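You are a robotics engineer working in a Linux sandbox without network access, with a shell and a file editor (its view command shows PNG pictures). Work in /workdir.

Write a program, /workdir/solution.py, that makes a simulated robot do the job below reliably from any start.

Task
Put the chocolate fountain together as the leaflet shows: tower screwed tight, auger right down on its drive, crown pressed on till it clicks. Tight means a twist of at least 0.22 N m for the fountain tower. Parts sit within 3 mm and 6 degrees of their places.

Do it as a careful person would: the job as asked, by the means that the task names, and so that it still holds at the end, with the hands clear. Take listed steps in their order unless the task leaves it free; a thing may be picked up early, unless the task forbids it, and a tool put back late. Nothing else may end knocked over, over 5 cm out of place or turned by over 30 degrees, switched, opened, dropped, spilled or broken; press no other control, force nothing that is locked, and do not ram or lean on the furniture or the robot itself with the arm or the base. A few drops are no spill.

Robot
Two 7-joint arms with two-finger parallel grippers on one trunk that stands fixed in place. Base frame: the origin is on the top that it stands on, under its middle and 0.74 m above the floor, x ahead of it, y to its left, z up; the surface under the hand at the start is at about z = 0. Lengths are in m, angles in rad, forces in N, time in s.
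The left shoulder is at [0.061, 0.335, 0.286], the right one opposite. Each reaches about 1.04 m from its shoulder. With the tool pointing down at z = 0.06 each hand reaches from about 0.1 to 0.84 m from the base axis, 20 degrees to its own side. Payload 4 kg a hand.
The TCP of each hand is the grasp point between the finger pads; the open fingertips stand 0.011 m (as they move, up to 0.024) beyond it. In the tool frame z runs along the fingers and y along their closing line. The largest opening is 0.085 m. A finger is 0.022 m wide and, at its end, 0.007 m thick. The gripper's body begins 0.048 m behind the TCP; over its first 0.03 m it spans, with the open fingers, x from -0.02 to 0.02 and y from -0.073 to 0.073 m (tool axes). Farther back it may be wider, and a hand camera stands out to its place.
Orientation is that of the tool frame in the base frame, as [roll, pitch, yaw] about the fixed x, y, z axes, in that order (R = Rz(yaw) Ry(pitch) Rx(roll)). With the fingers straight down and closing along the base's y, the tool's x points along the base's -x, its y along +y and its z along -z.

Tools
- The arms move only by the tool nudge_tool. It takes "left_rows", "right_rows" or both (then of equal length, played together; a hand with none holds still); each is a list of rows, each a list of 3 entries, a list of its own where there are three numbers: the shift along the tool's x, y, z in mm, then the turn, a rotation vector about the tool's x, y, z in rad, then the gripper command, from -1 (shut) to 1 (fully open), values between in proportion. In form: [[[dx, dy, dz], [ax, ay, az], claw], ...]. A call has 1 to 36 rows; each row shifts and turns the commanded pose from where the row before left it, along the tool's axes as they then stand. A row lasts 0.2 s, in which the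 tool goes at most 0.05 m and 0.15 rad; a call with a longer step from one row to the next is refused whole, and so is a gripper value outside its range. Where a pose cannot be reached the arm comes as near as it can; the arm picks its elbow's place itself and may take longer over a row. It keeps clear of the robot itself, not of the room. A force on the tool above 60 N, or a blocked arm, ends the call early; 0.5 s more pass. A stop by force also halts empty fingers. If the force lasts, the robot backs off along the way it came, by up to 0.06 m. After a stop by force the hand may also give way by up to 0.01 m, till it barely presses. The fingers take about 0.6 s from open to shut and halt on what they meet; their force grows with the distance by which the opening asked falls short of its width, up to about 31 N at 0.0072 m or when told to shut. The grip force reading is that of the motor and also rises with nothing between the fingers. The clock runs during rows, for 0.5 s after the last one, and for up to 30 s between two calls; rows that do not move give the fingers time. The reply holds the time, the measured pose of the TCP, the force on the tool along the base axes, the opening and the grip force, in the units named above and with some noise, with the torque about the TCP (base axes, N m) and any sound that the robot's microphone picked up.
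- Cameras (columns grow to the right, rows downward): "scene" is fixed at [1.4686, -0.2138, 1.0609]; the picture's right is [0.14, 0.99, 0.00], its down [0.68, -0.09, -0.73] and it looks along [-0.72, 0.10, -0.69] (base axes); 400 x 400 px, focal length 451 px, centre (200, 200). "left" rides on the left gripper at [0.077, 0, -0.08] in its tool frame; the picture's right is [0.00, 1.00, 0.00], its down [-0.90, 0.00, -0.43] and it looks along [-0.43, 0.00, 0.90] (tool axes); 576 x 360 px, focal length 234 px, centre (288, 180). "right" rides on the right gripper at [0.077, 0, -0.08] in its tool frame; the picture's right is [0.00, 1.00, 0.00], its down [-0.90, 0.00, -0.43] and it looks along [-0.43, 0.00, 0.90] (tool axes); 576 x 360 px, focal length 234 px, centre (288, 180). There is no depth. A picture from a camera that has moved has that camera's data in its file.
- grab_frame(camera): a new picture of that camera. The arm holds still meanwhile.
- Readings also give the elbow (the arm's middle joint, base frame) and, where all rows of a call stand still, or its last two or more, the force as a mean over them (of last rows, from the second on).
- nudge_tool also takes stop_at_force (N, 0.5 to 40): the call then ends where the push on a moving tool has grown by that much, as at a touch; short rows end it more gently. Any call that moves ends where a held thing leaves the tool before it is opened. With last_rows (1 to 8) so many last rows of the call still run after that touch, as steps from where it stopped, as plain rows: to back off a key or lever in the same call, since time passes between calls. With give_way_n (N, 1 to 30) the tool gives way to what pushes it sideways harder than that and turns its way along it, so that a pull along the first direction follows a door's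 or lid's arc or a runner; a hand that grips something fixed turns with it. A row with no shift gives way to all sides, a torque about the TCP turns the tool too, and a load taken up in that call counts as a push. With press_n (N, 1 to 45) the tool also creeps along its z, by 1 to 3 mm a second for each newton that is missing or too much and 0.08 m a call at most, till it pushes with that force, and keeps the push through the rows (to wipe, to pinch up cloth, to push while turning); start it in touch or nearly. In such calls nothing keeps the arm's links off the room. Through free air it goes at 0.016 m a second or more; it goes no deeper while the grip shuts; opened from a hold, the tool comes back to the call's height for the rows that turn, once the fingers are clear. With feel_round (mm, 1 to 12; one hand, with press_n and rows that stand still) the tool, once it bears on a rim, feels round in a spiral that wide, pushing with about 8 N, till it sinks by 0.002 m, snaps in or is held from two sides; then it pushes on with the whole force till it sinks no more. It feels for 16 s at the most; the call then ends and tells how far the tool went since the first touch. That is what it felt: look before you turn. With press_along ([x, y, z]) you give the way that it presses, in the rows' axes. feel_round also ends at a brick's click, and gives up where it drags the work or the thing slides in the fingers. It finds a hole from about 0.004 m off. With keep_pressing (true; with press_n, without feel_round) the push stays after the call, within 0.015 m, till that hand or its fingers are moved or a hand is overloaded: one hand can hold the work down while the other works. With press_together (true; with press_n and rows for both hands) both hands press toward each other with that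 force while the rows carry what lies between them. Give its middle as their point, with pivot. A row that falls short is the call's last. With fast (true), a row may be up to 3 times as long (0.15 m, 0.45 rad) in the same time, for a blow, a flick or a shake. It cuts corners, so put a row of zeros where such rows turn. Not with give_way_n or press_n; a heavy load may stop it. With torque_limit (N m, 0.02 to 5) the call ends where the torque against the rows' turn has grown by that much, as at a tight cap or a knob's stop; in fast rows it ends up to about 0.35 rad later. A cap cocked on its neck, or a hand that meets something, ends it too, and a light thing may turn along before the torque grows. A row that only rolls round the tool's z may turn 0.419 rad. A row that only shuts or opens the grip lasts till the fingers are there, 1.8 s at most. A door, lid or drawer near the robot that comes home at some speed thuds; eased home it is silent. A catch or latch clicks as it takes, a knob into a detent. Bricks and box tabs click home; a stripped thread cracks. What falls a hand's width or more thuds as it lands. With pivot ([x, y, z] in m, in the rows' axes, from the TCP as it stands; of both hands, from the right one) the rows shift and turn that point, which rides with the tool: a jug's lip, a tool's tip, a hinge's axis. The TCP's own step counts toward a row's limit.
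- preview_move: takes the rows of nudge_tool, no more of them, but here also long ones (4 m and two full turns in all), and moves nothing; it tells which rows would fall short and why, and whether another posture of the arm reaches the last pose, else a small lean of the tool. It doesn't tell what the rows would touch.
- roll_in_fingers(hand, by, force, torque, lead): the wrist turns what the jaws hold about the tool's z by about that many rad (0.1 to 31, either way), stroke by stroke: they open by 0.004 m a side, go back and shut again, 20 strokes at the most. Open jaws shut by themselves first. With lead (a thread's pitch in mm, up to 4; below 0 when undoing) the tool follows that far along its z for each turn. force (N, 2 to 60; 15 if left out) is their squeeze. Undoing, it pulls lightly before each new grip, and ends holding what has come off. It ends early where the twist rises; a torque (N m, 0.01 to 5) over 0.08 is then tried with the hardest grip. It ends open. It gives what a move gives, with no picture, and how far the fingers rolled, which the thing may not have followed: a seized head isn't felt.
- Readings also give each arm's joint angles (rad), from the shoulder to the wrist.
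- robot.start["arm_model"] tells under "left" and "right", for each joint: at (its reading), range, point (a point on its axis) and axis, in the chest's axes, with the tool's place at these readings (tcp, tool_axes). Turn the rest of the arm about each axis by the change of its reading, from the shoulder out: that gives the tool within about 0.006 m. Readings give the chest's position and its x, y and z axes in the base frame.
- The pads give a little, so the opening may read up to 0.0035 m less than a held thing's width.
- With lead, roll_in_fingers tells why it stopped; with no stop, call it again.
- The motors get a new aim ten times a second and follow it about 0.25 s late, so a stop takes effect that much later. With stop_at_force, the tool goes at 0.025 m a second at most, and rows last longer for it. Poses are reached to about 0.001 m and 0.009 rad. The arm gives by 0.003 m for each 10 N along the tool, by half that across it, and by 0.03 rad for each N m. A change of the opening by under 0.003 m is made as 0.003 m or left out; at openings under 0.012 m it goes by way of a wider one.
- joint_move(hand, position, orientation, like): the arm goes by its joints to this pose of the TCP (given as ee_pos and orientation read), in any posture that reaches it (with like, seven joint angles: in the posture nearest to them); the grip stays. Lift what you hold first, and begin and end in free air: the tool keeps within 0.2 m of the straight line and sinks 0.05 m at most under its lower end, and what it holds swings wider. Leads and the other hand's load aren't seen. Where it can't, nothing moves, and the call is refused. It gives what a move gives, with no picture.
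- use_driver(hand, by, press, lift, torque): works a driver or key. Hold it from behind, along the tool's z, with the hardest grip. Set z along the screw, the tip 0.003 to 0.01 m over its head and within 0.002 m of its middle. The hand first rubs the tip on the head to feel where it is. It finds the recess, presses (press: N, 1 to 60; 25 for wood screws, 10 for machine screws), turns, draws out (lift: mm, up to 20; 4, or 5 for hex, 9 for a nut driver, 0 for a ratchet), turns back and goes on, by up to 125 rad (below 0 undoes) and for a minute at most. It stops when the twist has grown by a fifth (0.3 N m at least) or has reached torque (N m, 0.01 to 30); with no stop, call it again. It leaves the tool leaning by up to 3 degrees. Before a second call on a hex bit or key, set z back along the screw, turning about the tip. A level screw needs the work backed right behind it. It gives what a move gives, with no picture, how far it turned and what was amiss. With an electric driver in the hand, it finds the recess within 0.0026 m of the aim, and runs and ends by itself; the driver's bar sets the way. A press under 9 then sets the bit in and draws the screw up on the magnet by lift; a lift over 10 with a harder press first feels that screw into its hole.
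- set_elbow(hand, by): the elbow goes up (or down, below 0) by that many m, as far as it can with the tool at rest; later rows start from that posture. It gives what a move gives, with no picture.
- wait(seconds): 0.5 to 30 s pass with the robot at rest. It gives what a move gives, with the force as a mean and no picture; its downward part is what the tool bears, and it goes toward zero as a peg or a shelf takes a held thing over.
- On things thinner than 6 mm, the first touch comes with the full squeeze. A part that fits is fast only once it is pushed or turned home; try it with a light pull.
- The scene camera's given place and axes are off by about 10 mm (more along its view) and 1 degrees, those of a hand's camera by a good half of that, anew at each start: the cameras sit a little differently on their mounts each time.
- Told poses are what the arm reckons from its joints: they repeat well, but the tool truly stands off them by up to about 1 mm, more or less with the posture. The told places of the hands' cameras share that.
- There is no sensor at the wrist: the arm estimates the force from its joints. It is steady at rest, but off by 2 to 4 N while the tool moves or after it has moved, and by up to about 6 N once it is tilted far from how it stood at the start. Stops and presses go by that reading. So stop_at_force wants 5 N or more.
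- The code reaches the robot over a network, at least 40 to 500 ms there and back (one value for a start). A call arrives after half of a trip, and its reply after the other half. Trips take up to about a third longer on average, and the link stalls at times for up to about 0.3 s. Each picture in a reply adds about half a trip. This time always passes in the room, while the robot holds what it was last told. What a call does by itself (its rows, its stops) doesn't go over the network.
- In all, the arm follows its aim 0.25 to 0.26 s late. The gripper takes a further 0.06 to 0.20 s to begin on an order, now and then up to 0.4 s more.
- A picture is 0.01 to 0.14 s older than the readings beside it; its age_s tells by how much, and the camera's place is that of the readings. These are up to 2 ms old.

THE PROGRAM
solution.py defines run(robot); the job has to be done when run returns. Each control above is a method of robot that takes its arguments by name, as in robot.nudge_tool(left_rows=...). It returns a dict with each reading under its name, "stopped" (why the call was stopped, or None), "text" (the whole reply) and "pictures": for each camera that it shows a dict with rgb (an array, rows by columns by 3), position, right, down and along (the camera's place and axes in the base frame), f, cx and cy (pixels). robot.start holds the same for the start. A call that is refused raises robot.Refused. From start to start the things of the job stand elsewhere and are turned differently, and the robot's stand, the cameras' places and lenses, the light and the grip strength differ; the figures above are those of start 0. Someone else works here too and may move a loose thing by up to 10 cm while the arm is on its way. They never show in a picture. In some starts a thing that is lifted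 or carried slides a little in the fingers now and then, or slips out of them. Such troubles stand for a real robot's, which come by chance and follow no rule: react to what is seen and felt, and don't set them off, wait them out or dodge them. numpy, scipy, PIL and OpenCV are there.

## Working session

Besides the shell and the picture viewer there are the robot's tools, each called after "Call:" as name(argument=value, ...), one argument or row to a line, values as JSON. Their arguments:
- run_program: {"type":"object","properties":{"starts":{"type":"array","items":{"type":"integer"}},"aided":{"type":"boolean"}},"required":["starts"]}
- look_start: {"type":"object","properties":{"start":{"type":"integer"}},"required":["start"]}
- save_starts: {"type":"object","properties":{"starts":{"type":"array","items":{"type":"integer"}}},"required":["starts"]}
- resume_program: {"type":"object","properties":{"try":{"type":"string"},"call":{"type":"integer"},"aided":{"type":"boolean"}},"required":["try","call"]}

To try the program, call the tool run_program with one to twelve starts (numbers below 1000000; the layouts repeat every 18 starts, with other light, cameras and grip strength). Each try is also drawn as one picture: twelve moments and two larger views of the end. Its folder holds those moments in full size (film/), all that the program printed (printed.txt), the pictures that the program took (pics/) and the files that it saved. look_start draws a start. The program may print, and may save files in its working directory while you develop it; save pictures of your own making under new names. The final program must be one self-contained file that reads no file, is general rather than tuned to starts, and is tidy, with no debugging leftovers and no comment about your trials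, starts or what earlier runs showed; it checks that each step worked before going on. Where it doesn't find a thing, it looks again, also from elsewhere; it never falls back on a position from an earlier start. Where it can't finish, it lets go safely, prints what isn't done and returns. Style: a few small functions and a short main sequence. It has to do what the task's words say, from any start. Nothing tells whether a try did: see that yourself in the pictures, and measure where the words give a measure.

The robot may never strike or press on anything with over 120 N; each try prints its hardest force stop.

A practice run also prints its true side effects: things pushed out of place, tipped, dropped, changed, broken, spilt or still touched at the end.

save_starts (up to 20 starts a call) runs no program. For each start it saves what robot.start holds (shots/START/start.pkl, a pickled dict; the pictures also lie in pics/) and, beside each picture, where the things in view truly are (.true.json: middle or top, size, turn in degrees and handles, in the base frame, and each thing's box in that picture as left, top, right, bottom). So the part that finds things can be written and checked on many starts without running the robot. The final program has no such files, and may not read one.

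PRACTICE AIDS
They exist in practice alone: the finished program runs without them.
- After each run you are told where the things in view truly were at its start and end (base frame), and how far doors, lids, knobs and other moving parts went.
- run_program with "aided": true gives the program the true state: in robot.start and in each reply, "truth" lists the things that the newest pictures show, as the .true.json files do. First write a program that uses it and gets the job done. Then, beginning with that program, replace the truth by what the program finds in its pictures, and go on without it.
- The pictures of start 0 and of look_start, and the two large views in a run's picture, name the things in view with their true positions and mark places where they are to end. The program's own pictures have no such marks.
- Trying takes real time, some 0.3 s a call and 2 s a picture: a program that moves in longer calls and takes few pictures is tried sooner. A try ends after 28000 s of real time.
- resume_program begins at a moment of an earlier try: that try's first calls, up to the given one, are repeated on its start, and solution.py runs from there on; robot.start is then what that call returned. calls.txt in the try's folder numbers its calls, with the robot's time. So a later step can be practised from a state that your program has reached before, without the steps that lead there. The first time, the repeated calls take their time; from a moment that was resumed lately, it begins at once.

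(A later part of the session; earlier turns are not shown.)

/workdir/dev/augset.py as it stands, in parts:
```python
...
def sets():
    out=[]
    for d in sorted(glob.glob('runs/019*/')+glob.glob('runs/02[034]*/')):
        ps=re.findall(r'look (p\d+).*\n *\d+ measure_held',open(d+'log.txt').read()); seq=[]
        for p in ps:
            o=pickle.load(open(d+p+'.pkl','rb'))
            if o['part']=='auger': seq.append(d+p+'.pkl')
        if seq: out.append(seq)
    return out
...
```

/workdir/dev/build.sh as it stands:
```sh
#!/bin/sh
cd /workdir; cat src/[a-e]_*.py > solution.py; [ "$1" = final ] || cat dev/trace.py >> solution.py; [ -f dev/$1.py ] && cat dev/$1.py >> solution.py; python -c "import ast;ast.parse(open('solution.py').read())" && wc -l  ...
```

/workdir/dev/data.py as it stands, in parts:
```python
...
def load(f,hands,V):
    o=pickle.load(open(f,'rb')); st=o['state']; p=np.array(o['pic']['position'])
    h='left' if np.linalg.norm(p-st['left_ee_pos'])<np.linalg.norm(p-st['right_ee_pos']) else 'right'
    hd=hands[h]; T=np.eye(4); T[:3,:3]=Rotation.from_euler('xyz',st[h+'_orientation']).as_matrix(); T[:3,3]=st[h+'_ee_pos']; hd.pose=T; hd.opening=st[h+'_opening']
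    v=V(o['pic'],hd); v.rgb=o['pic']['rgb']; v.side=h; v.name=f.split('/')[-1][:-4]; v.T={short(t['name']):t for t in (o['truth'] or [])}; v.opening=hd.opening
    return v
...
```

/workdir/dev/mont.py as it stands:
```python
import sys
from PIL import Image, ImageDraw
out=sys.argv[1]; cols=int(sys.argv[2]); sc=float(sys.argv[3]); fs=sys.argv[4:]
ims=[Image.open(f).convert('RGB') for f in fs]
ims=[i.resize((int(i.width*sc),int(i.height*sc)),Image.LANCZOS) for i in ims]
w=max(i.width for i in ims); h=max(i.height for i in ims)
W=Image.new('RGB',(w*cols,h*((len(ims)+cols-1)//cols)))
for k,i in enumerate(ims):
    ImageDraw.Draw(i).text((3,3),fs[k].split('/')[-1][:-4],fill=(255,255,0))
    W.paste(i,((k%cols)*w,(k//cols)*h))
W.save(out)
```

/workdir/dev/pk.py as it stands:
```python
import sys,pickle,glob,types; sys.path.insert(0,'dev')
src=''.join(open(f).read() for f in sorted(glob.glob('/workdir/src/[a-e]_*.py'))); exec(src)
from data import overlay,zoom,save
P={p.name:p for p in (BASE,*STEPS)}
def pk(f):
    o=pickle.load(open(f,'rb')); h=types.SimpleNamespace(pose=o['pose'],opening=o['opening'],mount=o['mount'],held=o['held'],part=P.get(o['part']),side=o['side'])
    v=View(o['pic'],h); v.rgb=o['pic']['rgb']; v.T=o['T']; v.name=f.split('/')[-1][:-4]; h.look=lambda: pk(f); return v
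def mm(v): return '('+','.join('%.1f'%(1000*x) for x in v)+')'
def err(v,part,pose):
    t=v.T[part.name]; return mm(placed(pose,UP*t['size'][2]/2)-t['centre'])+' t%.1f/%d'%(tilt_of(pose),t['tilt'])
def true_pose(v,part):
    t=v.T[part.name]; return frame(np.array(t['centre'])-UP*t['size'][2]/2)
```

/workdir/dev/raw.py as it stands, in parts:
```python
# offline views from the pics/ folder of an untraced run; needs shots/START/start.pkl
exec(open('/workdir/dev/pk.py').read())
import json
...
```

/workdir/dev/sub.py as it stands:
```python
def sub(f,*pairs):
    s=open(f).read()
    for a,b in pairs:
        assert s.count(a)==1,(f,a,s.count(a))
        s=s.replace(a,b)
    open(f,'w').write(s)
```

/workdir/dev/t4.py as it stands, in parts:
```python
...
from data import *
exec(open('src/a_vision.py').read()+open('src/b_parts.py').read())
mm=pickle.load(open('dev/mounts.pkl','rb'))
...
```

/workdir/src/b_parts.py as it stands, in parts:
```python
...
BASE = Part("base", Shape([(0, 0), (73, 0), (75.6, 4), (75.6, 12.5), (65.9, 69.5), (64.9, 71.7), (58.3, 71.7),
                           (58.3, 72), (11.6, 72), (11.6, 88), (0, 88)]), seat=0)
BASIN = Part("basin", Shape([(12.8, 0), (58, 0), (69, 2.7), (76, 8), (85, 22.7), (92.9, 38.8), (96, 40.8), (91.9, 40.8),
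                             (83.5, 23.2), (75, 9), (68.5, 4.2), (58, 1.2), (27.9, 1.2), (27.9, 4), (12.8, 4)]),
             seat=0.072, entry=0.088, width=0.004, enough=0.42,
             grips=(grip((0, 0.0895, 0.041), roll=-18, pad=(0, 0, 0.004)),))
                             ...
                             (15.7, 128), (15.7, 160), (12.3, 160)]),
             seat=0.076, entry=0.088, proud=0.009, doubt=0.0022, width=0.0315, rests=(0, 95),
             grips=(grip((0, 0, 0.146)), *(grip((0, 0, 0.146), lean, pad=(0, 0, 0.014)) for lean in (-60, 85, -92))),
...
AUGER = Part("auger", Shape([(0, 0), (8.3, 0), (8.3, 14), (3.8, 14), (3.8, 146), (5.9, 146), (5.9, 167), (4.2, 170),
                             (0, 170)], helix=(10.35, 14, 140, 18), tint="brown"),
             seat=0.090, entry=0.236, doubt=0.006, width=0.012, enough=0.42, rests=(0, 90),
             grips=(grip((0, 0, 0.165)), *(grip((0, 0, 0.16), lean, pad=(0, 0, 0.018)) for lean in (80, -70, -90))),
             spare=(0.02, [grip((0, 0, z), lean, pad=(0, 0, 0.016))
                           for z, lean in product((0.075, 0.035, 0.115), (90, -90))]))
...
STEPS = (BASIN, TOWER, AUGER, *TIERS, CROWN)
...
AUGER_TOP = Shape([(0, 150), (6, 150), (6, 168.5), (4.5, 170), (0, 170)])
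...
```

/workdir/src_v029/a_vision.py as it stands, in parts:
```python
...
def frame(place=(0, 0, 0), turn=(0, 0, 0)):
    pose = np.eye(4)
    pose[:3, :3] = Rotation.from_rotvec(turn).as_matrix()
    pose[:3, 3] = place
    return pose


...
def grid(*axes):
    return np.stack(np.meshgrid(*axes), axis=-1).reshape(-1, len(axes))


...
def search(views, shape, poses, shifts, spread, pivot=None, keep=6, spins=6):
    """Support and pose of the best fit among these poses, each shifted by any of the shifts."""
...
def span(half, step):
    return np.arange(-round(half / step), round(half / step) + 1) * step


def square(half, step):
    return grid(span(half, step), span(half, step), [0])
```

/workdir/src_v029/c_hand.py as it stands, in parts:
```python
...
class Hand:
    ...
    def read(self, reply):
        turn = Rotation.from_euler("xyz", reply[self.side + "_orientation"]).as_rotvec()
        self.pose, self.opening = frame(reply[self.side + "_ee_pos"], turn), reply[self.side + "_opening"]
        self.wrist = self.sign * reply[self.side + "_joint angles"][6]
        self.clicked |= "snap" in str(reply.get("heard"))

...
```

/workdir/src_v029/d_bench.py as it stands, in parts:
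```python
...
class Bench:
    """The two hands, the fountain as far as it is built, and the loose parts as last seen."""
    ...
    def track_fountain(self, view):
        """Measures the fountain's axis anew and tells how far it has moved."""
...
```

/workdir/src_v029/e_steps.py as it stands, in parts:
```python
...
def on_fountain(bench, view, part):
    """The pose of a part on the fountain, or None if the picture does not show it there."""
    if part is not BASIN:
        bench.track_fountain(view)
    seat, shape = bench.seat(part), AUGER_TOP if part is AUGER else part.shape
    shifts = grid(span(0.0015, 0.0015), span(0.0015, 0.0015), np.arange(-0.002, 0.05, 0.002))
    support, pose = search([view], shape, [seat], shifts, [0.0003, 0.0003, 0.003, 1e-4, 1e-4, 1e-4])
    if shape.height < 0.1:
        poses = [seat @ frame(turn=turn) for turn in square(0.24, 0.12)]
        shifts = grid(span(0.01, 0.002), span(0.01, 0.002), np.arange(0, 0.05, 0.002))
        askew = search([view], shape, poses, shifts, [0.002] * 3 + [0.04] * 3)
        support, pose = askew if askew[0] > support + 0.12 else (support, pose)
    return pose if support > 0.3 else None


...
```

```bash
cd /workdir; cat > dev/insp.py <<'E'
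exec(open('/workdir/dev/pk.py').read())
import re, time
def variant(bench, view, part):
    if part is not BASIN:
        bench.track_fountain(view)
    seat, shape = bench.seat(part), AUGER_TOP if part is AUGER else part.shape
    poses = [bench.seat(part, above) for above in np.arange(-0.002, 0.05, 0.002)]
    support, pose = search([view], shape, poses, square(0.0015, 0.0005), [0.0003, 0.0003, 0.003, 1e-4, 1e-4, 1e-4], keep=8, spins=3)
    if shape.height < 0.1:
        poses = [seat @ frame(turn=turn) for turn in square(0.24, 0.12)]
        shifts = grid(span(0.01, 0.002), span(0.01, 0.002), np.arange(0, 0.05, 0.002))
        askew = search([view], shape, poses, shifts, [0.002] * 3 + [0.04] * 3)
        support, pose = askew if askew[0] > support + 0.12 else (support, pose)
    return pose if support > 0.3 else None
res={}
for log in sorted(glob.glob('runs/0[12][0-9]_*/log.txt')):
    if int(log[5:8])<19: continue
    d=log[:-7]; pic=None
    for line in open(log):
        m=re.search(r'look (p\d+)',line)
        if m: pic=m.group(1)
        m=re.search(r'(?:on_fountain|inspect) (basin|tower|auger|large tier|medium tier|small tier|crown)',line)
        if m and pic:
            part=P[m.group(1)]
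            try: v=pk(d+pic+'.pkl')
            except FileNotFoundError: continue
            if 'base' not in v.T or part.name not in v.T: continue
            t=v.T[part.name]; c=np.array(v.T['base']['centre'])
            if np.linalg.norm(np.array(t['centre'])[:2]-c[:2])>0.01: continue
            out=[]
            for f in (on_fountain,variant):
                b=Bench.__new__(Bench); b.axis=frame(c*[1,1,0]); b.built=[BASE,*STEPS[:STEPS.index(part)]]
                t0=time.time()
                try: p=f(b,v,part)
                except Trouble: p=None
                out+= [np.nan if p is None else 1000*(p[2,3]-(t['centre'][2]-t['size'][2]/2)), time.time()-t0]
            res.setdefault(part.name,[]).append(out+[1000*(t['centre'][2]-t['size'][2]/2-part.seat)]); pic=None
for k,a in res.items():
    a=np.array(a); print(k,len(a),'time %.1f %.1f'%(a[:,1].mean(),a[:,3].mean()))
    for i in (0,2): print('   nan',np.isnan(a[:,i]).sum(),'mean %.1f sd %.1f'%(np.nanmean(a[:,i]),np.nanstd(a[:,i])), np.round(np.sort(a[~np.isnan(a[:,i]),i])[[0,1,2,-3,-2,-1]],1))
pickle.dump(res,open('/tmp/insp.pkl','wb'))
E
grep -h "on_fountain\|inspect" runs/020_*/log.txt | head -5; timeout 570 python dev/insp.py
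```

```text
 218 on_fountain basin (433.5,-92.2,71.9) t0.0 ERR(-0.5,0.8,-0.6) tt0 0.69 0.70 0.70 [0.7s]
 250 on_fountain tower (433.4,-92.5,85.2) t0.0 ERR(0.4,1.5,0.2) tt0 0.76 0.55 0.79 [0.1s]
 362 on_fountain tower (433.6,-92.3,76.8) t0.0 ERR(0.6,1.7,0.8) tt0 0.55 0.56 0.73 [0.1s]
 402 on_fountain auger (433.3,-92.6,89.2) t0.0 ERR(-0.7,1.4,-0.8) tt0 0.55 0.68 0.54 [0.1s]
 447 on_fountain large tier (433.9,-93.0,112.3) t0.0 ERR(0.9,1.0,-0.2) tt0 0.56 0.54 0.55 [0.5s]
```

```bash
cd /workdir; ls runs/020_*/ | head -8; grep -n "look\b" runs/020_start108/log.txt | head -3; ls -d runs/020*|head -3; grep -B4 "on_fountain" $(ls -d runs/020*|head -1)/log.txt | head -12 | cut -c1-150
```

```text
runs/020_start108/:
calls.txt
film
film.png
log.txt
p009.pkl
p009.png
p011.pkl
8:  24 look p009 [0.3s]
10:  26 look p011 [0.3s]
13:  33 look p014 [0.3s]
runs/020_start108
runs/020_start109
runs/020_start110
 215 lower True (432.9,-92.9,71.2) t0.2 [0.0s]
 216   #117 r 1 (367.4,-29.3,115.0) op34.0  q1=0.9 q7=-0.5 el0.64    rel[-6, 81, 50] t0 z72  
 218   #118 r 2 (351.1,-14.4,181.1) op34.0  q1=0.9 q7=-0.5 el0.66     
 218 look p119 [0.3s]
 218 on_fountain basin (433.5,-92.2,71.9) t0.0 ERR(-0.5,0.8,-0.6) tt0 0.69 0.70 0.70 [0.7s]
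--
 249   #137 r 1 (433.1,-94.0,243.0) op50.5  q1=0.4 q7=0.7 el0.68    rel[0, 0, 78] t0 z85  
 250   #138 r 2 (435.0,-93.8,311.2) op50.5  q1=0.4 q7=0.7 el0.68     
 250 look p139 [0.3s]
 250 track_fountain moved 0.4 (433.6,-92.4) ERR(0.6,1.6,-0.5) tt0 0.68 0.76 0.55 [0.0s]
 250 on_fountain tower (433.4,-92.5,85.2) t0.0 ERR(0.4,1.5,0.2) tt0 0.76 0.55 0.79 [0.1s]
--
```

```bash
cd /workdir; ls -la /tmp/insp.pkl; python - <<'E'
import pickle
print({k:len(v) for k,v in pickle.load(open('/tmp/insp.pkl','rb')).items()})
E
cat runs/0[12][0-9]_*/log.txt | grep -c on_fountain; python - <<'E'
import pickle
o=pickle.load(open('/workdir/runs/020_start108/p139.pkl','rb')); print(o['T'].keys())
E
```

```text
305
dict_keys(['base', 'basin', 'auger', 'large tier', 'medium tier', 'small tier', 'tower', 'crown', 'parts board', 'leaflet', 'basin board'])ls: cannot access '/tmp/insp.pkl': No such file or directory
Traceback (most recent call last):
  File "<stdin>", line 2, in <module>
FileNotFoundError: [Errno 2] No such file or directory: '/tmp/insp.pkl'
```

```bash
cd /workdir; sed -i "s/part=P\[m.group(1)\]/part=P[m.group(1)]\n            if part.name not in sys.argv[1].split(',') or len(res.get(part.name,[]))>=int(sys.argv[2]): continue/" dev/insp.py; export OMP_NUM_THREADS=1 OPENBLAS_NUM_THREADS=1; (time timeout 400 python dev/insp.py tower,auger 80 > /tmp/i1.txt 2>&1) 2>&1 | grep real & (time timeout 400 python dev/insp.py "crown,small tier,basin" 22 > /tmp/i2.txt 2>&1) 2>&1 | grep real; wait; cat /tmp/i1.txt /tmp/i2.txt
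```

```text
real	0m36.478s
real	4m27.462s
tower 66 time 0.0 0.1
   nan 1 mean -0.1 sd 1.0 [-2.6 -2.  -2.   1.4  1.6  2.3]
   nan 0 mean -0.6 sd 0.9 [-2.2 -2.2 -2.1  1.1  1.3  1.4]
auger 36 time 0.1 0.1
   nan 0 mean 0.3 sd 2.2 [-5.4 -3.8 -3.2  3.8  3.9  4. ]
   nan 0 mean 1.5 sd 2.2 [-5.2 -2.2 -1.8  3.9  3.9  4.1]
basin 22 time 0.7 0.8
   nan 0 mean -0.7 sd 0.2 [-1.3 -1.2 -1.1 -0.5 -0.5 -0.3]
   nan 0 mean -0.8 sd 0.3 [-1.6 -1.3 -1.1 -0.4 -0.3 -0.3]
small tier 22 time 0.6 0.7
   nan 0 mean 0.0 sd 0.9 [-1.9 -1.4 -1.1  1.3  1.3  1.4]
   nan 0 mean -0.0 sd 0.8 [-1.5 -1.4 -1.2  1.2  1.4  1.6]
crown 22 time 4.4 4.5
   nan 0 mean 0.4 sd 0.8 [-1.5 -1.3 -0.3  1.1  1.2  2.7]
   nan 0 mean 0.4 sd 0.7 [-1.1 -0.8 -0.6  1.2  1.3  1.4]
```

```bash
cd /workdir; python - <<'E'
exec(open('dev/sub.py').read())
sub('src/e_steps.py', ('''    shifts = grid(span(0.0015, 0.0015), span(0.0015, 0.0015), np.arange(-0.002, 0.05, 0.002))
    support, pose = search([view], shape, [seat], shifts, [0.0003, 0.0003, 0.003, 1e-4, 1e-4, 1e-4])
''','''    poses, spread = [bench.seat(part, above) for above in np.arange(-0.002, 0.05, 0.002)], [0.0003, 0.0003, 0.003]
    support, pose = search([view], shape, poses, square(0.0015, 0.0005), spread + [1e-4] * 3, keep=8, spins=3)
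'''))
sub('src/b_parts.py', ('doubt=0.0022','doubt=0.003'))
E
tail -62 runs/029_start3020/calls.txt | tr '\n' ';'; echo; ls runs/029_start3020/pics/*.png | tail -14 | tr '\n' ' '; echo;  tail -62 runs/029_start3023/calls.txt | tr '\n' ';'; ls runs/029_start3023/pics/*.png | tail -14 | tr '\n' ' '
```

```text
240 556.9 s nudge_tool;241 558.3 s nudge_tool;242 558.6 s grab_frame;243 562.0 s nudge_tool;244 567.3 s nudge_tool;245 567.7 s preview_move;246 569.2 s nudge_tool;247 573.9 s nudge_tool;248 582.0 s nudge_tool;249 588.7 s nudge_tool;250 589.1 s grab_frame;251 591.5 s nudge_tool;252 591.9 s grab_frame;253 596.5 s nudge_tool;254 598.0 s nudge_tool;255 599.6 s nudge_tool;256 602.5 s nudge_tool;257 606.8 s joint_move;258 607.4 s preview_move;259 613.0 s nudge_tool;260 614.5 s nudge_tool;261 615.0 s grab_frame;262 616.9 s nudge_tool;263 617.3 s grab_frame;264 620.9 s preview_move;265 623.4 s nudge_tool;266 624.5 s nudge_tool;267 624.8 s grab_frame;268 626.7 s nudge_tool;269 627.1 s grab_frame;270 635.5 s nudge_tool;271 640.3 s joint_move;272 640.7 s preview_move;273 641.8 s nudge_tool;274 646.1 s nudge_tool;275 654.2 s nudge_tool;276 660.6 s nudge_tool;277 661.0 s grab_frame;278 665.4 s nudge_tool;279 667.2 s nudge_tool;280 668.2 s nudge_tool;281 668.7 s preview_move;282 672.6 s nudge_tool;283 673.0 s grab_frame;284 676.6 s nudge_tool;285 677.0 s grab_frame;286 679.4 s nudge_tool;287 681.3 s nudge_tool;288 683.7 s nudge_tool;289 685.1 s nudge_tool;290 686.4 s nudge_tool;291 686.9 s grab_frame;292 692.0 s preview_move;293 693.7 s nudge_tool;294 695.0 s nudge_tool;295 695.4 s grab_frame;296 698.7 s nudge_tool;297 700.3 s nudge_tool;298 701.6 s nudge_tool;299 702.0 s grab_frame;300 708.2 s nudge_tool;301 710.9 s joint_move;
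runs/029_start3020/pics/276_left.png runs/029_start3020/pics/282_left.png runs/029_start3020/pics/292_right.png runs/029_start3020/pics/294_right.png runs/029_start3020/pics/304_left.png runs/029_start3020/pics/306_left.png runs/029_start3020/pics/310_left.png runs/029_start3020/pics/312_left.png runs/029_start3020/pics/321_right.png runs/029_start3020/pics/328_right.png runs/029_start3020/pics/330_right.png runs/029_start3020/pics/336_right.png runs/029_start3020/pics/340_right.png runs/029_start3020/pics/344_right.png 
270 530.9 s nudge_tool;271 531.9 s nudge_tool;272 531.9 s grab_frame;273 534.9 s nudge_tool;274 542.6 s joint_move;275 542.7 s preview_move;276 543.9 s nudge_tool;277 548.6 s nudge_tool;278 556.4 s nudge_tool;279 563.6 s nudge_tool;280 563.6 s grab_frame;281 567.7 s nudge_tool;282 569.1 s nudge_tool;283 570.5 s nudge_tool;284 573.0 s nudge_tool;285 576.9 s joint_move;286 577.0 s preview_move;287 580.9 s nudge_tool;288 581.9 s nudge_tool;289 582.0 s grab_frame;290 583.4 s nudge_tool;291 583.4 s grab_frame;292 586.8 s preview_move;293 588.8 s nudge_tool;294 589.6 s nudge_tool;295 589.6 s grab_frame;296 591.0 s nudge_tool;297 591.1 s grab_frame;298 598.4 s nudge_tool;299 601.2 s joint_move;300 601.3 s preview_move;301 602.1 s nudge_tool;302 605.8 s nudge_tool;303 613.6 s nudge_tool;304 619.9 s nudge_tool;305 620.0 s grab_frame;306 624.2 s nudge_tool;307 625.8 s nudge_tool;308 626.8 s nudge_tool;309 627.0 s preview_move;310 630.8 s nudge_tool;311 630.9 s grab_frame;312 633.9 s nudge_tool;313 634.0 s grab_frame;314 635.9 s nudge_tool;315 637.4 s nudge_tool;316 639.2 s nudge_tool;317 640.2 s nudge_tool;318 641.1 s nudge_tool;319 641.2 s grab_frame;320 646.0 s preview_move;321 647.3 s nudge_tool;322 648.5 s nudge_tool;323 648.6 s grab_frame;324 651.7 s nudge_tool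;325 653.1 s nudge_tool;326 654.9 s nudge_tool;327 656.6 s nudge_tool;328 657.6 s nudge_tool;329 657.7 s grab_frame;330 663.4 s nudge_tool;331 666.0 s joint_move;runs/029_start3023/pics/303_left.png runs/029_start3023/pics/305_left.png runs/029_start3023/pics/311_left.png runs/029_start3023/pics/320_right.png runs/029_start3023/pics/330_left.png runs/029_start3023/pics/332_left.png runs/029_start3023/pics/336_left.png runs/029_start3023/pics/338_left.png runs/029_start3023/pics/347_right.png runs/029_start3023/pics/353_right.png runs/029_start3023/pics/355_right.png runs/029_start3023/pics/361_right.png runs/029_start3023/pics/366_right.png runs/029_start3023/pics/372_right.png 
```

```bash
cd /workdir; A=runs/029_start3020/pics; B=runs/029_start3023/pics; python dev/mont.py v/m.png 3 1 $A/292_right.png $A/294_right.png $A/321_right.png $B/305_left.png $B/320_right.png $B/347_right.png
```

```text
(no output)
```

View /workdir/v/m.png

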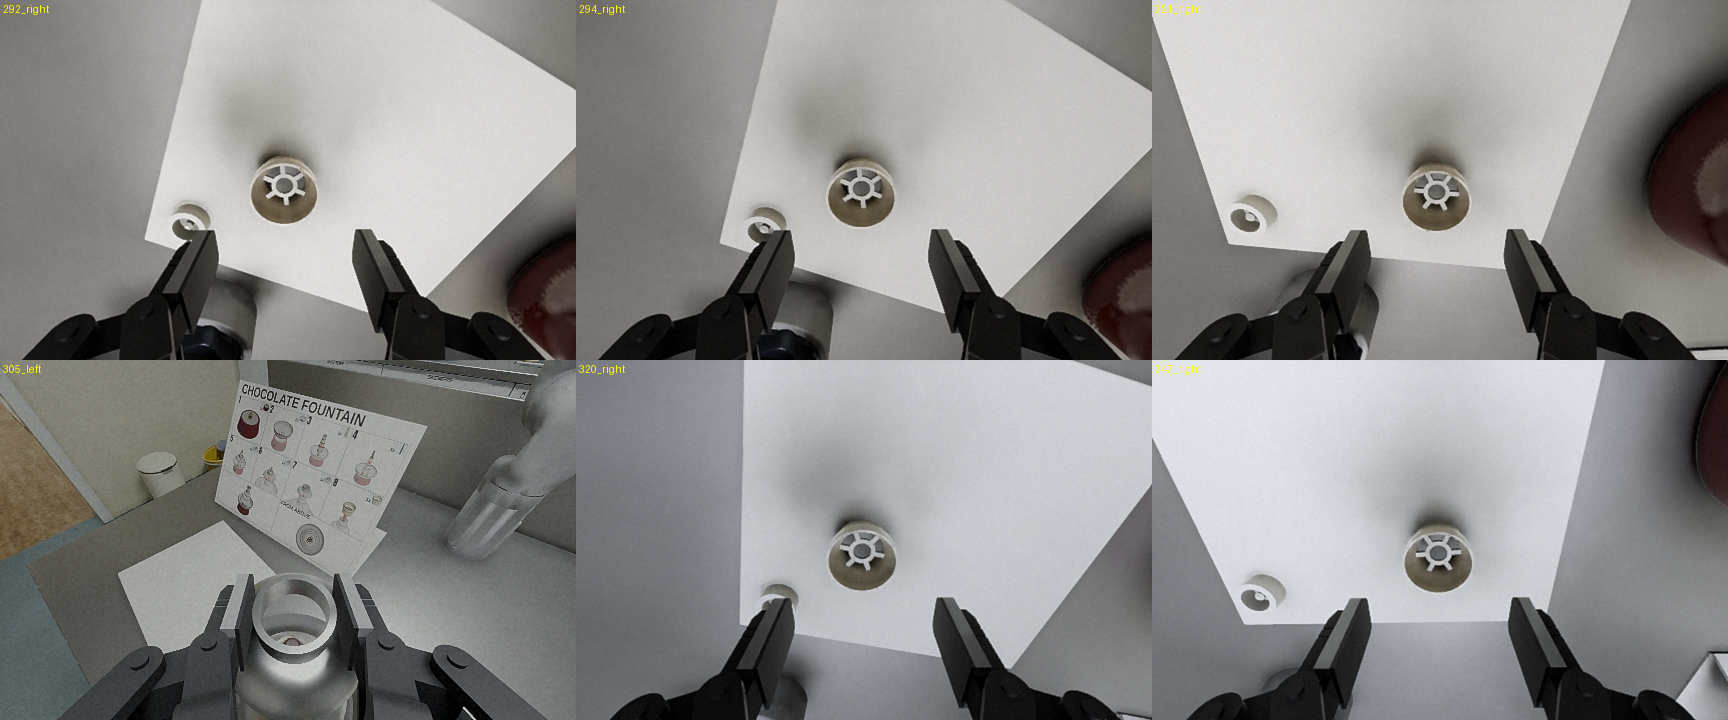

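```bash
cd /workdir; cat > solution.py <<'E'
def run(robot):
    print(robot.start["text"][:1500])
    r = robot.nudge_tool(right_rows=[[[0,0,0],[0,0,0],-1]]*3)
    print(r["right_opening"], r["right_finger_force"], r["right_ee_pos"])
    robot.grab_frame(camera="right")
E
sed -n '278,286p' runs/029_start3023/calls.txt
```

```text
278 556.4 s nudge_tool
279 563.6 s nudge_tool
280 563.6 s grab_frame
281 567.7 s nudge_tool
282 569.1 s nudge_tool
283 570.5 s nudge_tool
284 573.0 s nudge_tool
285 576.9 s joint_move
286 577.0 s preview_move
```

Call:
resume_program(
  try="029_start3023",
  call=282,
)

```text
start 3023: the program ran to its end; ended at 570 s after 2 calls; force stops 0; side effects: none; picture: runs/031_start3023/film.png
truly, at the start (base frame, m): chocolate fountain base middle [0.488, -0.058, 0.051], turned 142.0 degrees; fountain basin middle [0.667, -0.327, 0.029], turned -48.0 degrees; fountain auger middle [0.114, 0.11, 0.093], turned 136.0 degrees; large fountain tier middle [0.377, 0.11, 0.027], turned 107.0 degrees; medium fountain tier middle [0.185, 0.265, 0.022], turned 56.0 degrees; small fountain tier middle [0.259, -0.014, 0.023], turned 136.0 degrees; fountain tower middle [0.179, 0.055, 0.088], turned 136.0 degrees; fountain crown middle [0.203, 0.121, 0.023], turned 136.0 degrees; fountain parts board middle [0.249, 0.099, 0.011], turned 136.0 degrees
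truly, at the end (base frame, m): chocolate fountain base middle [0.488, -0.058, 0.051], turned 141.0 degrees; fountain basin middle [0.489, -0.057, 0.093], turned -35.0 degrees; fountain auger middle [0.488, -0.058, 0.175], turned 130.0 degrees; large fountain tier middle [0.488, -0.058, 0.131], turned 126.0 degrees; medium fountain tier middle [0.487, -0.058, 0.17], turned 98.0 degrees; small fountain tier middle [0.488, -0.058, 0.205], turned 174.0 degrees; fountain tower middle [0.488, -0.058, 0.156], turned 98.0 degrees; fountain crown middle [0.249, 0.038, 0.023], turned 140.0 degrees; fountain parts board middle [0.249, 0.099, 0.011], turned 136.0 degrees
clock: 569.1
left_ee_pos: [0.4402, 0.4602, 0.4202]
left_orientation: [-3.141, -0.003, 0.314]
left_contact_force: [0.0, -1.5, 0.8]
left_mean force: [-0.25, -1.61, 0.97]
left_torque: [0.22, -0.04, 0.1]
left_opening: 0.0583
left_finger_force: 0.0
left_joint angles: [-0.297, 0.209, 0.047, 1.258, -0.009, 1.67, 0.028]
left_elbow: [0.142, 0.3611, 0.6971]
right_ee_pos: [0.2031, 0.1206, 0.0443]
right_orientation: [3.14, 0.0, 1.038]
right_contact_force: [2.4, -0.8, 1.7]
right_mean force: [2.3, -0.74, 1.69]
right_torque: [0.08, 0.53, 0.04]
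right_opening: 0.0
right_finger_force: 15.7
right_joint angles: [0.93, 0.801, -0.524, 1.738, 0.555, 0.754, -0.698]
right_elbow: [0.2439, -0.093, 0.5811]
right joints allow a turn about the tool's z of: [3.491, -4.189]
chest position: [0.0, -0.0001, 0.2858]
chest axes: [[1.0, 0.0, 0.0], [0.0, 1.0, 0.0], [0.0, 0.0, 1.0]]
0.0 15.9 [0.2031, 0.1206, 0.0443]
```

```bash
cd /workdir; sh dev/build.sh final; awk 'length>120' solution.py | wc -l; cp solution.py final_v032.py; rm -rf src_v032; cp -r src src_v032; diff final_v029.py solution.py
```

```text
1228 solution.py
0
404c404
<              seat=0.076, entry=0.088, proud=0.009, doubt=0.0022, width=0.0315, rests=(0, 95),
---
>              seat=0.076, entry=0.088, proud=0.009, doubt=0.003, width=0.0315, rests=(0, 95),
1075,1076c1075,1076
<     shifts = grid(span(0.0015, 0.0015), span(0.0015, 0.0015), np.arange(-0.002, 0.05, 0.002))
<     support, pose = search([view], shape, [seat], shifts, [0.0003, 0.0003, 0.003, 1e-4, 1e-4, 1e-4])
---
>     poses, spread = [bench.seat(part, above) for above in np.arange(-0.002, 0.05, 0.002)], [0.0003, 0.0003, 0.003]
>     support, pose = search([view], shape, poses, square(0.0015, 0.0005), spread + [1e-4] * 3, keep=8, spins=3)
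```

Call:
run_program(
  starts=[3018,3030,3031,3032,3033,3034,3035,3036,3037,3038,3039,3040],
)

```text
start 3018: the program ran to its end; ended at 531 s after 277 calls; force stops 0; side effects: none; picture: runs/032_start3018/film.png
truly, at the start (base frame, m): chocolate fountain base middle [0.478, -0.029, 0.051], turned -145.0 degrees; fountain basin middle [0.644, -0.245, 0.029], turned 130.0 degrees; fountain auger middle [0.117, 0.117, 0.093], turned 135.0 degrees; large fountain tier middle [0.358, 0.11, 0.027], turned 127.0 degrees; medium fountain tier middle [0.23, 0.273, 0.022], turned 130.0 degrees; small fountain tier middle [0.237, -0.025, 0.023], turned 48.0 degrees; fountain tower middle [0.18, 0.06, 0.088], turned 135.0 degrees; fountain crown middle [0.206, 0.125, 0.023], turned 135.0 degrees; fountain parts board middle [0.251, 0.103, 0.011], turned 135.0 degrees
truly, at the end (base frame, m): chocolate fountain base middle [0.477, -0.03, 0.051], turned -145.0 degrees; fountain basin middle [0.478, -0.03, 0.093], turned 157.0 degrees; fountain auger middle [0.477, -0.029, 0.175], turned 127.0 degrees; large fountain tier middle [0.478, -0.029, 0.131], turned 140.0 degrees; medium fountain tier middle [0.477, -0.029, 0.17], turned 145.0 degrees; small fountain tier middle [0.477, -0.029, 0.205], turned 77.0 degrees; fountain tower middle [0.477, -0.03, 0.156], turned 101.0 degrees; fountain crown middle [0.477, -0.03, 0.241], turned 132.0 degrees; fountain leaflet middle [0.469, -0.441, 0.133], turned 132.0 degrees
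The fountain is put together.

start 3030: the program ran to its end; ended at 577 s after 269 calls; force stops 0; side effects: none; picture: runs/032_start3030/film.png
truly, at the start (base frame, m): chocolate fountain base middle [0.464, -0.098, 0.051], turned 36.0 degrees; fountain basin middle [0.668, -0.268, 0.029], turned 52.0 degrees; fountain auger middle [0.117, 0.117, 0.093], turned 135.0 degrees; large fountain tier middle [0.377, 0.131, 0.027], turned -117.0 degrees; medium fountain tier middle [0.235, 0.273, 0.022], turned -6.0 degrees; small fountain tier middle [0.258, -0.011, 0.023], turned 135.0 degrees; fountain tower middle [0.18, 0.06, 0.088], turned 135.0 degrees; fountain crown middle [0.206, 0.125, 0.023], turned 135.0 degrees; basin board middle [0.623, -0.26, 0.004], turned 132.0 degrees; fountain parts board middle [0.251, 0.103, 0.011], turned 135.0 degrees; fountain leaflet middle [0.466, -0.475, 0.133], turned 140.0 degrees
truly, at the end (base frame, m): chocolate fountain base middle [0.464, -0.096, 0.051], turned 37.0 degrees; fountain basin middle [0.464, -0.096, 0.093], turned 51.0 degrees; fountain auger middle [0.464, -0.096, 0.175], turned 118.0 degrees; large fountain tier middle [0.464, -0.096, 0.131], turned -102.0 degrees; medium fountain tier middle [0.463, -0.096, 0.17], turned 8.0 degrees; small fountain tier middle [0.464, -0.096, 0.205], turned 167.0 degrees; fountain tower middle [0.464, -0.096, 0.156], turned 101.0 degrees; fountain crown middle [0.464, -0.096, 0.241], turned 119.0 degrees; fountain leaflet middle [0.466, -0.475, 0.133], turned 140.0 degrees
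The fountain is put together.

start 3031: the program ran to its end; ended at 1089 s after 603 calls; force stops 0; side effects: none; picture: runs/032_start3031/film.png
truly, at the start (base frame, m): chocolate fountain base middle [0.496, -0.038, 0.051], turned 156.0 degrees; fountain basin middle [0.657, -0.257, 0.029], turned 146.0 degrees; fountain auger middle [0.117, 0.117, 0.093], turned 135.0 degrees; large fountain tier middle [0.393, 0.111, 0.025], turned 134.0 degrees; medium fountain tier middle [0.255, 0.272, 0.022], turned -152.0 degrees; small fountain tier middle [0.233, -0.04, 0.023], turned -164.0 degrees; fountain tower middle [0.18, 0.06, 0.088], turned 135.0 degrees; fountain crown middle [0.206, 0.125, 0.023], turned 135.0 degrees; fountain parts board middle [0.251, 0.103, 0.011], turned 135.0 degrees
truly, at the end (base frame, m): chocolate fountain base middle [0.495, -0.038, 0.051], turned 157.0 degrees; fountain basin middle [0.495, -0.037, 0.093], turned 177.0 degrees; fountain auger middle [0.373, -0.023, 0.011], turned 124.0 degrees; large fountain tier middle [0.393, 0.111, 0.025], turned 134.0 degrees; medium fountain tier middle [0.255, 0.272, 0.022], turned -152.0 degrees; small fountain tier middle [0.233, -0.04, 0.023], turned -163.0 degrees; fountain tower middle [0.495, -0.038, 0.156], turned 103.0 degrees; fountain crown middle [0.206, 0.125, 0.023], turned 135.0 degrees; fountain leaflet middle [0.415, -0.472, 0.133], turned 131.0 degrees
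the auger slipped out of the fingers
the hands can't meet to pass the auger on
the hands can't meet to pass the auger on
the hands can't meet to pass the auger on
the hands can't meet to pass the auger on
the hands can't meet to pass the auger on
the hands can't meet to pass the auger on
the hands can't meet to pass the auger on
Stopped: the auger could not be put in its place. Not done: auger, large tier, medium tier, small tier, crown

start 3032: the program ran to its end; ended at 554 s after 273 calls; force stops 0; side effects: none; picture: runs/032_start3032/film.png
truly, at the start (base frame, m): chocolate fountain base middle [0.47, -0.053, 0.051], turned -159.0 degrees; fountain basin middle [0.686, -0.307, 0.029], turned -92.0 degrees; fountain auger middle [0.117, 0.117, 0.093], turned 135.0 degrees; large fountain tier middle [0.336, 0.091, 0.027], turned 135.0 degrees; medium fountain tier middle [0.266, 0.221, 0.025], turned 135.0 degrees; small fountain tier middle [0.23, -0.03, 0.023], turned 14.0 degrees; fountain tower middle [0.18, 0.06, 0.088], turned 135.0 degrees; fountain crown middle [0.206, 0.125, 0.023], turned 135.0 degrees; basin board middle [0.638, -0.28, 0.004], turned 139.0 degrees; fountain leaflet middle [0.43, -0.467, 0.133], turned 126.0 degrees; fountain parts board middle [0.251, 0.103, 0.011], turned 135.0 degrees
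truly, at the end (base frame, m): chocolate fountain base middle [0.47, -0.054, 0.051], turned -159.0 degrees; fountain basin middle [0.47, -0.054, 0.093], turned -71.0 degrees; fountain auger middle [0.47, -0.053, 0.175], turned 123.0 degrees; large fountain tier middle [0.469, -0.053, 0.131], turned 161.0 degrees; medium fountain tier middle [0.47, -0.054, 0.17], turned 174.0 degrees; small fountain tier middle [0.47, -0.054, 0.205], turned 47.0 degrees; fountain tower middle [0.47, -0.054, 0.156], turned 101.0 degrees; fountain crown middle [0.47, -0.054, 0.241], turned 134.0 degrees; fountain leaflet middle [0.43, -0.467, 0.133], turned 126.0 degrees
The fountain is put together.

start 3033: the program ran to its end; ended at 603 s after 287 calls; force stops 0; side effects: none; picture: runs/032_start3033/film.png
truly, at the start (base frame, m): chocolate fountain base middle [0.421, -0.098, 0.051], turned 164.0 degrees; fountain basin middle [0.704, -0.304, 0.029], turned -118.0 degrees; fountain auger middle [0.117, 0.117, 0.093], turned 135.0 degrees; large fountain tier middle [0.395, 0.146, 0.026], turned 51.0 degrees; medium fountain tier middle [0.235, 0.299, 0.021], turned 55.0 degrees; small fountain tier middle [0.238, -0.008, 0.023], turned 141.0 degrees; fountain tower middle [0.18, 0.06, 0.088], turned 135.0 degrees; fountain crown middle [0.221, 0.139, 0.023], turned 11.0 degrees; fountain parts board middle [0.251, 0.103, 0.011], turned 135.0 degrees; basin board middle [0.646, -0.265, 0.004], turned 131.0 degrees; fountain leaflet middle [0.408, -0.458, 0.133], turned 144.0 degrees
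truly, at the end (base frame, m): chocolate fountain base middle [0.42, -0.098, 0.051], turned 163.0 degrees; fountain basin middle [0.419, -0.099, 0.093], turned -126.0 degrees; fountain auger middle [0.42, -0.098, 0.175], turned 131.0 degrees; large fountain tier middle [0.42, -0.098, 0.131], turned 52.0 degrees; medium fountain tier middle [0.42, -0.097, 0.17], turned 69.0 degrees; small fountain tier middle [0.42, -0.097, 0.205], turned 165.0 degrees; fountain tower middle [0.42, -0.098, 0.156], turned 101.0 degrees; fountain crown middle [0.42, -0.098, 0.241], turned 7.0 degrees; fountain leaflet middle [0.408, -0.458, 0.133], turned 144.0 degrees
The fountain is put together.

start 3034: the program ran to its end; ended at 802 s after 364 calls; force stops 0; side effects: none; picture: runs/032_start3034/film.png
truly, at the start (base frame, m): chocolate fountain base middle [0.456, -0.039, 0.051], turned 126.0 degrees; fountain basin middle [0.643, -0.24, 0.029], turned -138.0 degrees; fountain auger middle [0.117, 0.187, 0.093], turned 135.0 degrees; large fountain tier middle [0.393, 0.194, 0.026], turned 176.0 degrees; medium fountain tier middle [0.23, 0.34, 0.022], turned 64.0 degrees; small fountain tier middle [0.286, 0.092, 0.023], turned -49.0 degrees; fountain tower middle [0.18, 0.131, 0.088], turned 135.0 degrees; fountain crown middle [0.206, 0.196, 0.023], turned 135.0 degrees; fountain parts board middle [0.251, 0.173, 0.011], turned 135.0 degrees; basin board middle [0.632, -0.182, 0.004], turned 136.0 degrees; fountain leaflet middle [0.399, -0.38, 0.133], turned 132.0 degrees
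truly, at the end (base frame, m): chocolate fountain base middle [0.456, -0.039, 0.051], turned 126.0 degrees; fountain basin middle [0.455, -0.039, 0.093], turned -122.0 degrees; fountain auger middle [0.455, -0.039, 0.175], turned 134.0 degrees; large fountain tier middle [0.455, -0.038, 0.131], turned 180.0 degrees; medium fountain tier middle [0.455, -0.038, 0.17], turned 64.0 degrees; small fountain tier middle [0.456, -0.038, 0.205], turned -24.0 degrees; fountain tower middle [0.456, -0.039, 0.156], turned 121.0 degrees; fountain crown middle [0.456, -0.039, 0.241], turned 121.0 degrees; fountain leaflet middle [0.399, -0.38, 0.133], turned 132.0 degrees
the medium tier slipped out of the fingers
The fountain is put together.

start 3035: the program ran to its end; ended at 574 s after 297 calls; force stops 0; side effects: none; picture: runs/032_start3035/film.png
truly, at the start (base frame, m): chocolate fountain base middle [0.46, -0.022, 0.051], turned 28.0 degrees; fountain basin middle [0.673, -0.22, 0.029], turned 102.0 degrees; fountain auger middle [0.117, 0.179, 0.093], turned 136.0 degrees; large fountain tier middle [0.387, 0.197, 0.027], turned 166.0 degrees; medium fountain tier middle [0.218, 0.333, 0.022], turned 7.0 degrees; small fountain tier middle [0.261, 0.055, 0.023], turned 136.0 degrees; fountain tower middle [0.182, 0.124, 0.088], turned 136.0 degrees; fountain crown middle [0.206, 0.19, 0.023], turned 136.0 degrees; fountain parts board middle [0.252, 0.168, 0.011], turned 136.0 degrees
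truly, at the end (base frame, m): chocolate fountain base middle [0.46, -0.022, 0.051], turned 28.0 degrees; fountain basin middle [0.461, -0.022, 0.093], turned 125.0 degrees; fountain auger middle [0.46, -0.022, 0.175], turned 134.0 degrees; large fountain tier middle [0.46, -0.022, 0.131], turned -173.0 degrees; medium fountain tier middle [0.46, -0.022, 0.17], turned 15.0 degrees; small fountain tier middle [0.46, -0.022, 0.205], turned 153.0 degrees; fountain tower middle [0.46, -0.022, 0.156], turned 117.0 degrees; fountain crown middle [0.46, -0.022, 0.241], turned 133.0 degrees; fountain leaflet middle [0.438, -0.375, 0.133], turned 132.0 degrees
The fountain is put together.

start 3036: the program ran to its end; ended at 655 s after 301 calls; force stops 0; side effects: none; picture: runs/032_start3036/film.png
truly, at the start (base frame, m): chocolate fountain base middle [0.478, -0.029, 0.051], turned -145.0 degrees; fountain basin middle [0.644, -0.245, 0.029], turned 130.0 degrees; fountain auger middle [0.117, 0.117, 0.093], turned 135.0 degrees; large fountain tier middle [0.358, 0.11, 0.027], turned 127.0 degrees; medium fountain tier middle [0.23, 0.273, 0.022], turned 130.0 degrees; small fountain tier middle [0.237, -0.025, 0.023], turned 48.0 degrees; fountain tower middle [0.18, 0.06, 0.088], turned 135.0 degrees; fountain crown middle [0.206, 0.125, 0.023], turned 135.0 degrees; fountain parts board middle [0.251, 0.103, 0.011], turned 135.0 degrees
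truly, at the end (base frame, m): chocolate fountain base middle [0.478, -0.027, 0.051], turned -143.0 degrees; fountain basin middle [0.477, -0.027, 0.093], turned 154.0 degrees; large fountain tier middle [0.478, -0.028, 0.131], turned 144.0 degrees; medium fountain tier middle [0.478, -0.028, 0.17], turned 149.0 degrees; small fountain tier middle [0.477, -0.028, 0.205], turned 72.0 degrees; fountain crown middle [0.478, -0.027, 0.241], turned 136.0 degrees; fountain leaflet middle [0.469, -0.441, 0.133], turned 132.0 degrees
the crown is not where it was seen
The fountain is put together.

start 3037: the program ran to its end; ended at 608 s after 275 calls; force stops 0; side effects: none; picture: runs/032_start3037/film.png
truly, at the start (base frame, m): chocolate fountain base middle [0.427, -0.099, 0.051], turned 136.0 degrees; fountain basin middle [0.664, -0.348, 0.029], turned 53.0 degrees; fountain auger middle [0.081, 0.081, 0.093], turned 135.0 degrees; large fountain tier middle [0.344, 0.068, 0.027], turned 152.0 degrees; medium fountain tier middle [0.258, 0.214, 0.023], turned -61.0 degrees; small fountain tier middle [0.234, -0.037, 0.023], turned 159.0 degrees; fountain tower middle [0.145, 0.025, 0.088], turned 135.0 degrees; fountain crown middle [0.17, 0.09, 0.023], turned 135.0 degrees; fountain parts board middle [0.216, 0.067, 0.011], turned 135.0 degrees
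truly, at the end (base frame, m): chocolate fountain base middle [0.427, -0.099, 0.051], turned 135.0 degrees; fountain basin middle [0.428, -0.099, 0.093], turned 70.0 degrees; fountain auger middle [0.427, -0.1, 0.175], turned 128.0 degrees; large fountain tier middle [0.428, -0.1, 0.131], turned 163.0 degrees; medium fountain tier middle [0.427, -0.099, 0.17], turned -46.0 degrees; small fountain tier middle [0.427, -0.1, 0.205], turned 177.0 degrees; fountain tower middle [0.427, -0.099, 0.156], turned 103.0 degrees; fountain crown middle [0.427, -0.099, 0.241], turned 120.0 degrees; fountain leaflet middle [0.421, -0.544, 0.133], turned 140.0 degrees
The fountain is put together.

start 3038: the program ran to its end; ended at 720 s after 319 calls; force stops 0; side effects: none; picture: runs/032_start3038/film.png
truly, at the start (base frame, m): chocolate fountain base middle [0.375, -0.093, 0.051], turned 158.0 degrees; fountain basin middle [0.617, -0.298, 0.029], turned 55.0 degrees; fountain auger middle [0.046, 0.117, 0.093], turned 135.0 degrees; large fountain tier middle [0.265, 0.091, 0.027], turned 135.0 degrees; medium fountain tier middle [0.173, 0.241, 0.025], turned 47.0 degrees; small fountain tier middle [0.187, -0.011, 0.023], turned 135.0 degrees; fountain tower middle [0.11, 0.06, 0.088], turned 135.0 degrees; fountain crown middle [0.135, 0.125, 0.023], turned 135.0 degrees; basin board middle [0.586, -0.28, 0.004], turned 133.0 degrees; fountain leaflet middle [0.389, -0.501, 0.133], turned 148.0 degrees
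truly, at the end (base frame, m): chocolate fountain base middle [0.378, -0.092, 0.051], turned 154.0 degrees; fountain basin middle [0.378, -0.091, 0.093], turned 45.0 degrees; fountain auger middle [0.378, -0.092, 0.175], turned 129.0 degrees; large fountain tier middle [0.378, -0.091, 0.131], turned 165.0 degrees; medium fountain tier middle [0.378, -0.091, 0.17], turned 71.0 degrees; small fountain tier middle [0.377, -0.092, 0.205], turned 152.0 degrees; fountain tower middle [0.378, -0.092, 0.156], turned 110.0 degrees; fountain crown middle [0.378, -0.092, 0.241], turned 152.0 degrees; fountain leaflet middle [0.389, -0.501, 0.133], turned 148.0 degrees
the crown is not where it was seen
The fountain is put together.

start 3039: the program ran to its end; ended at 517 s after 270 calls; force stops 0; side effects: none; picture: runs/032_start3039/film.png
truly, at the start (base frame, m): chocolate fountain base middle [0.487, -0.066, 0.051], turned 38.0 degrees; fountain basin middle [0.658, -0.305, 0.029], turned -69.0 degrees; fountain auger middle [0.117, 0.117, 0.093], turned 135.0 degrees; large fountain tier middle [0.398, 0.136, 0.026], turned 2.0 degrees; medium fountain tier middle [0.275, 0.284, 0.021], turned 9.0 degrees; small fountain tier middle [0.245, -0.016, 0.023], turned -85.0 degrees; fountain tower middle [0.18, 0.06, 0.088], turned 135.0 degrees; fountain crown middle [0.206, 0.125, 0.023], turned 135.0 degrees; fountain parts board middle [0.251, 0.103, 0.011], turned 135.0 degrees; fountain leaflet middle [0.426, -0.434, 0.133], turned 138.0 degrees
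truly, at the end (base frame, m): chocolate fountain base middle [0.487, -0.065, 0.051], turned 36.0 degrees; fountain basin middle [0.487, -0.064, 0.093], turned -46.0 degrees; fountain auger middle [0.487, -0.065, 0.175], turned 124.0 degrees; large fountain tier middle [0.486, -0.065, 0.131], turned 17.0 degrees; medium fountain tier middle [0.486, -0.065, 0.17], turned 24.0 degrees; small fountain tier middle [0.486, -0.066, 0.205], turned -46.0 degrees; fountain tower middle [0.487, -0.065, 0.156], turned 101.0 degrees; fountain crown middle [0.487, -0.065, 0.241], turned 134.0 degrees; fountain leaflet middle [0.426, -0.434, 0.133], turned 138.0 degrees
The fountain is put together.

start 3040: the program ran to its end; ended at 891 s after 380 calls; force stops 0; side effects: none; picture: runs/032_start3040/film.png
truly, at the start (base frame, m): chocolate fountain base middle [0.494, -0.039, 0.051], turned 104.0 degrees; fountain basin middle [0.643, -0.299, 0.029], turned -47.0 degrees; fountain auger middle [0.123, 0.115, 0.093], turned 135.0 degrees; large fountain tier middle [0.384, 0.116, 0.027], turned -140.0 degrees; medium fountain tier middle [0.246, 0.27, 0.022], turned -12.0 degrees; small fountain tier middle [0.24, -0.027, 0.023], turned -163.0 degrees; fountain tower middle [0.187, 0.058, 0.088], turned 135.0 degrees; fountain crown middle [0.213, 0.123, 0.023], turned 135.0 degrees; fountain parts board middle [0.258, 0.1, 0.011], turned 135.0 degrees
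truly, at the end (base frame, m): chocolate fountain base middle [0.494, -0.039, 0.051], turned 104.0 degrees; fountain basin middle [0.495, -0.039, 0.093], turned -29.0 degrees; fountain auger middle [0.494, -0.039, 0.175], turned 133.0 degrees; large fountain tier middle [0.494, -0.038, 0.131], turned -122.0 degrees; medium fountain tier middle [0.493, -0.039, 0.17], turned 17.0 degrees; small fountain tier middle [0.494, -0.039, 0.205], turned -134.0 degrees; fountain tower middle [0.494, -0.039, 0.156], turned 109.0 degrees; fountain crown middle [0.494, -0.039, 0.241], turned 118.0 degrees; fountain leaflet middle [0.475, -0.499, 0.133], turned 136.0 degrees
the basin slipped out of the fingers
The fountain is put together.
```

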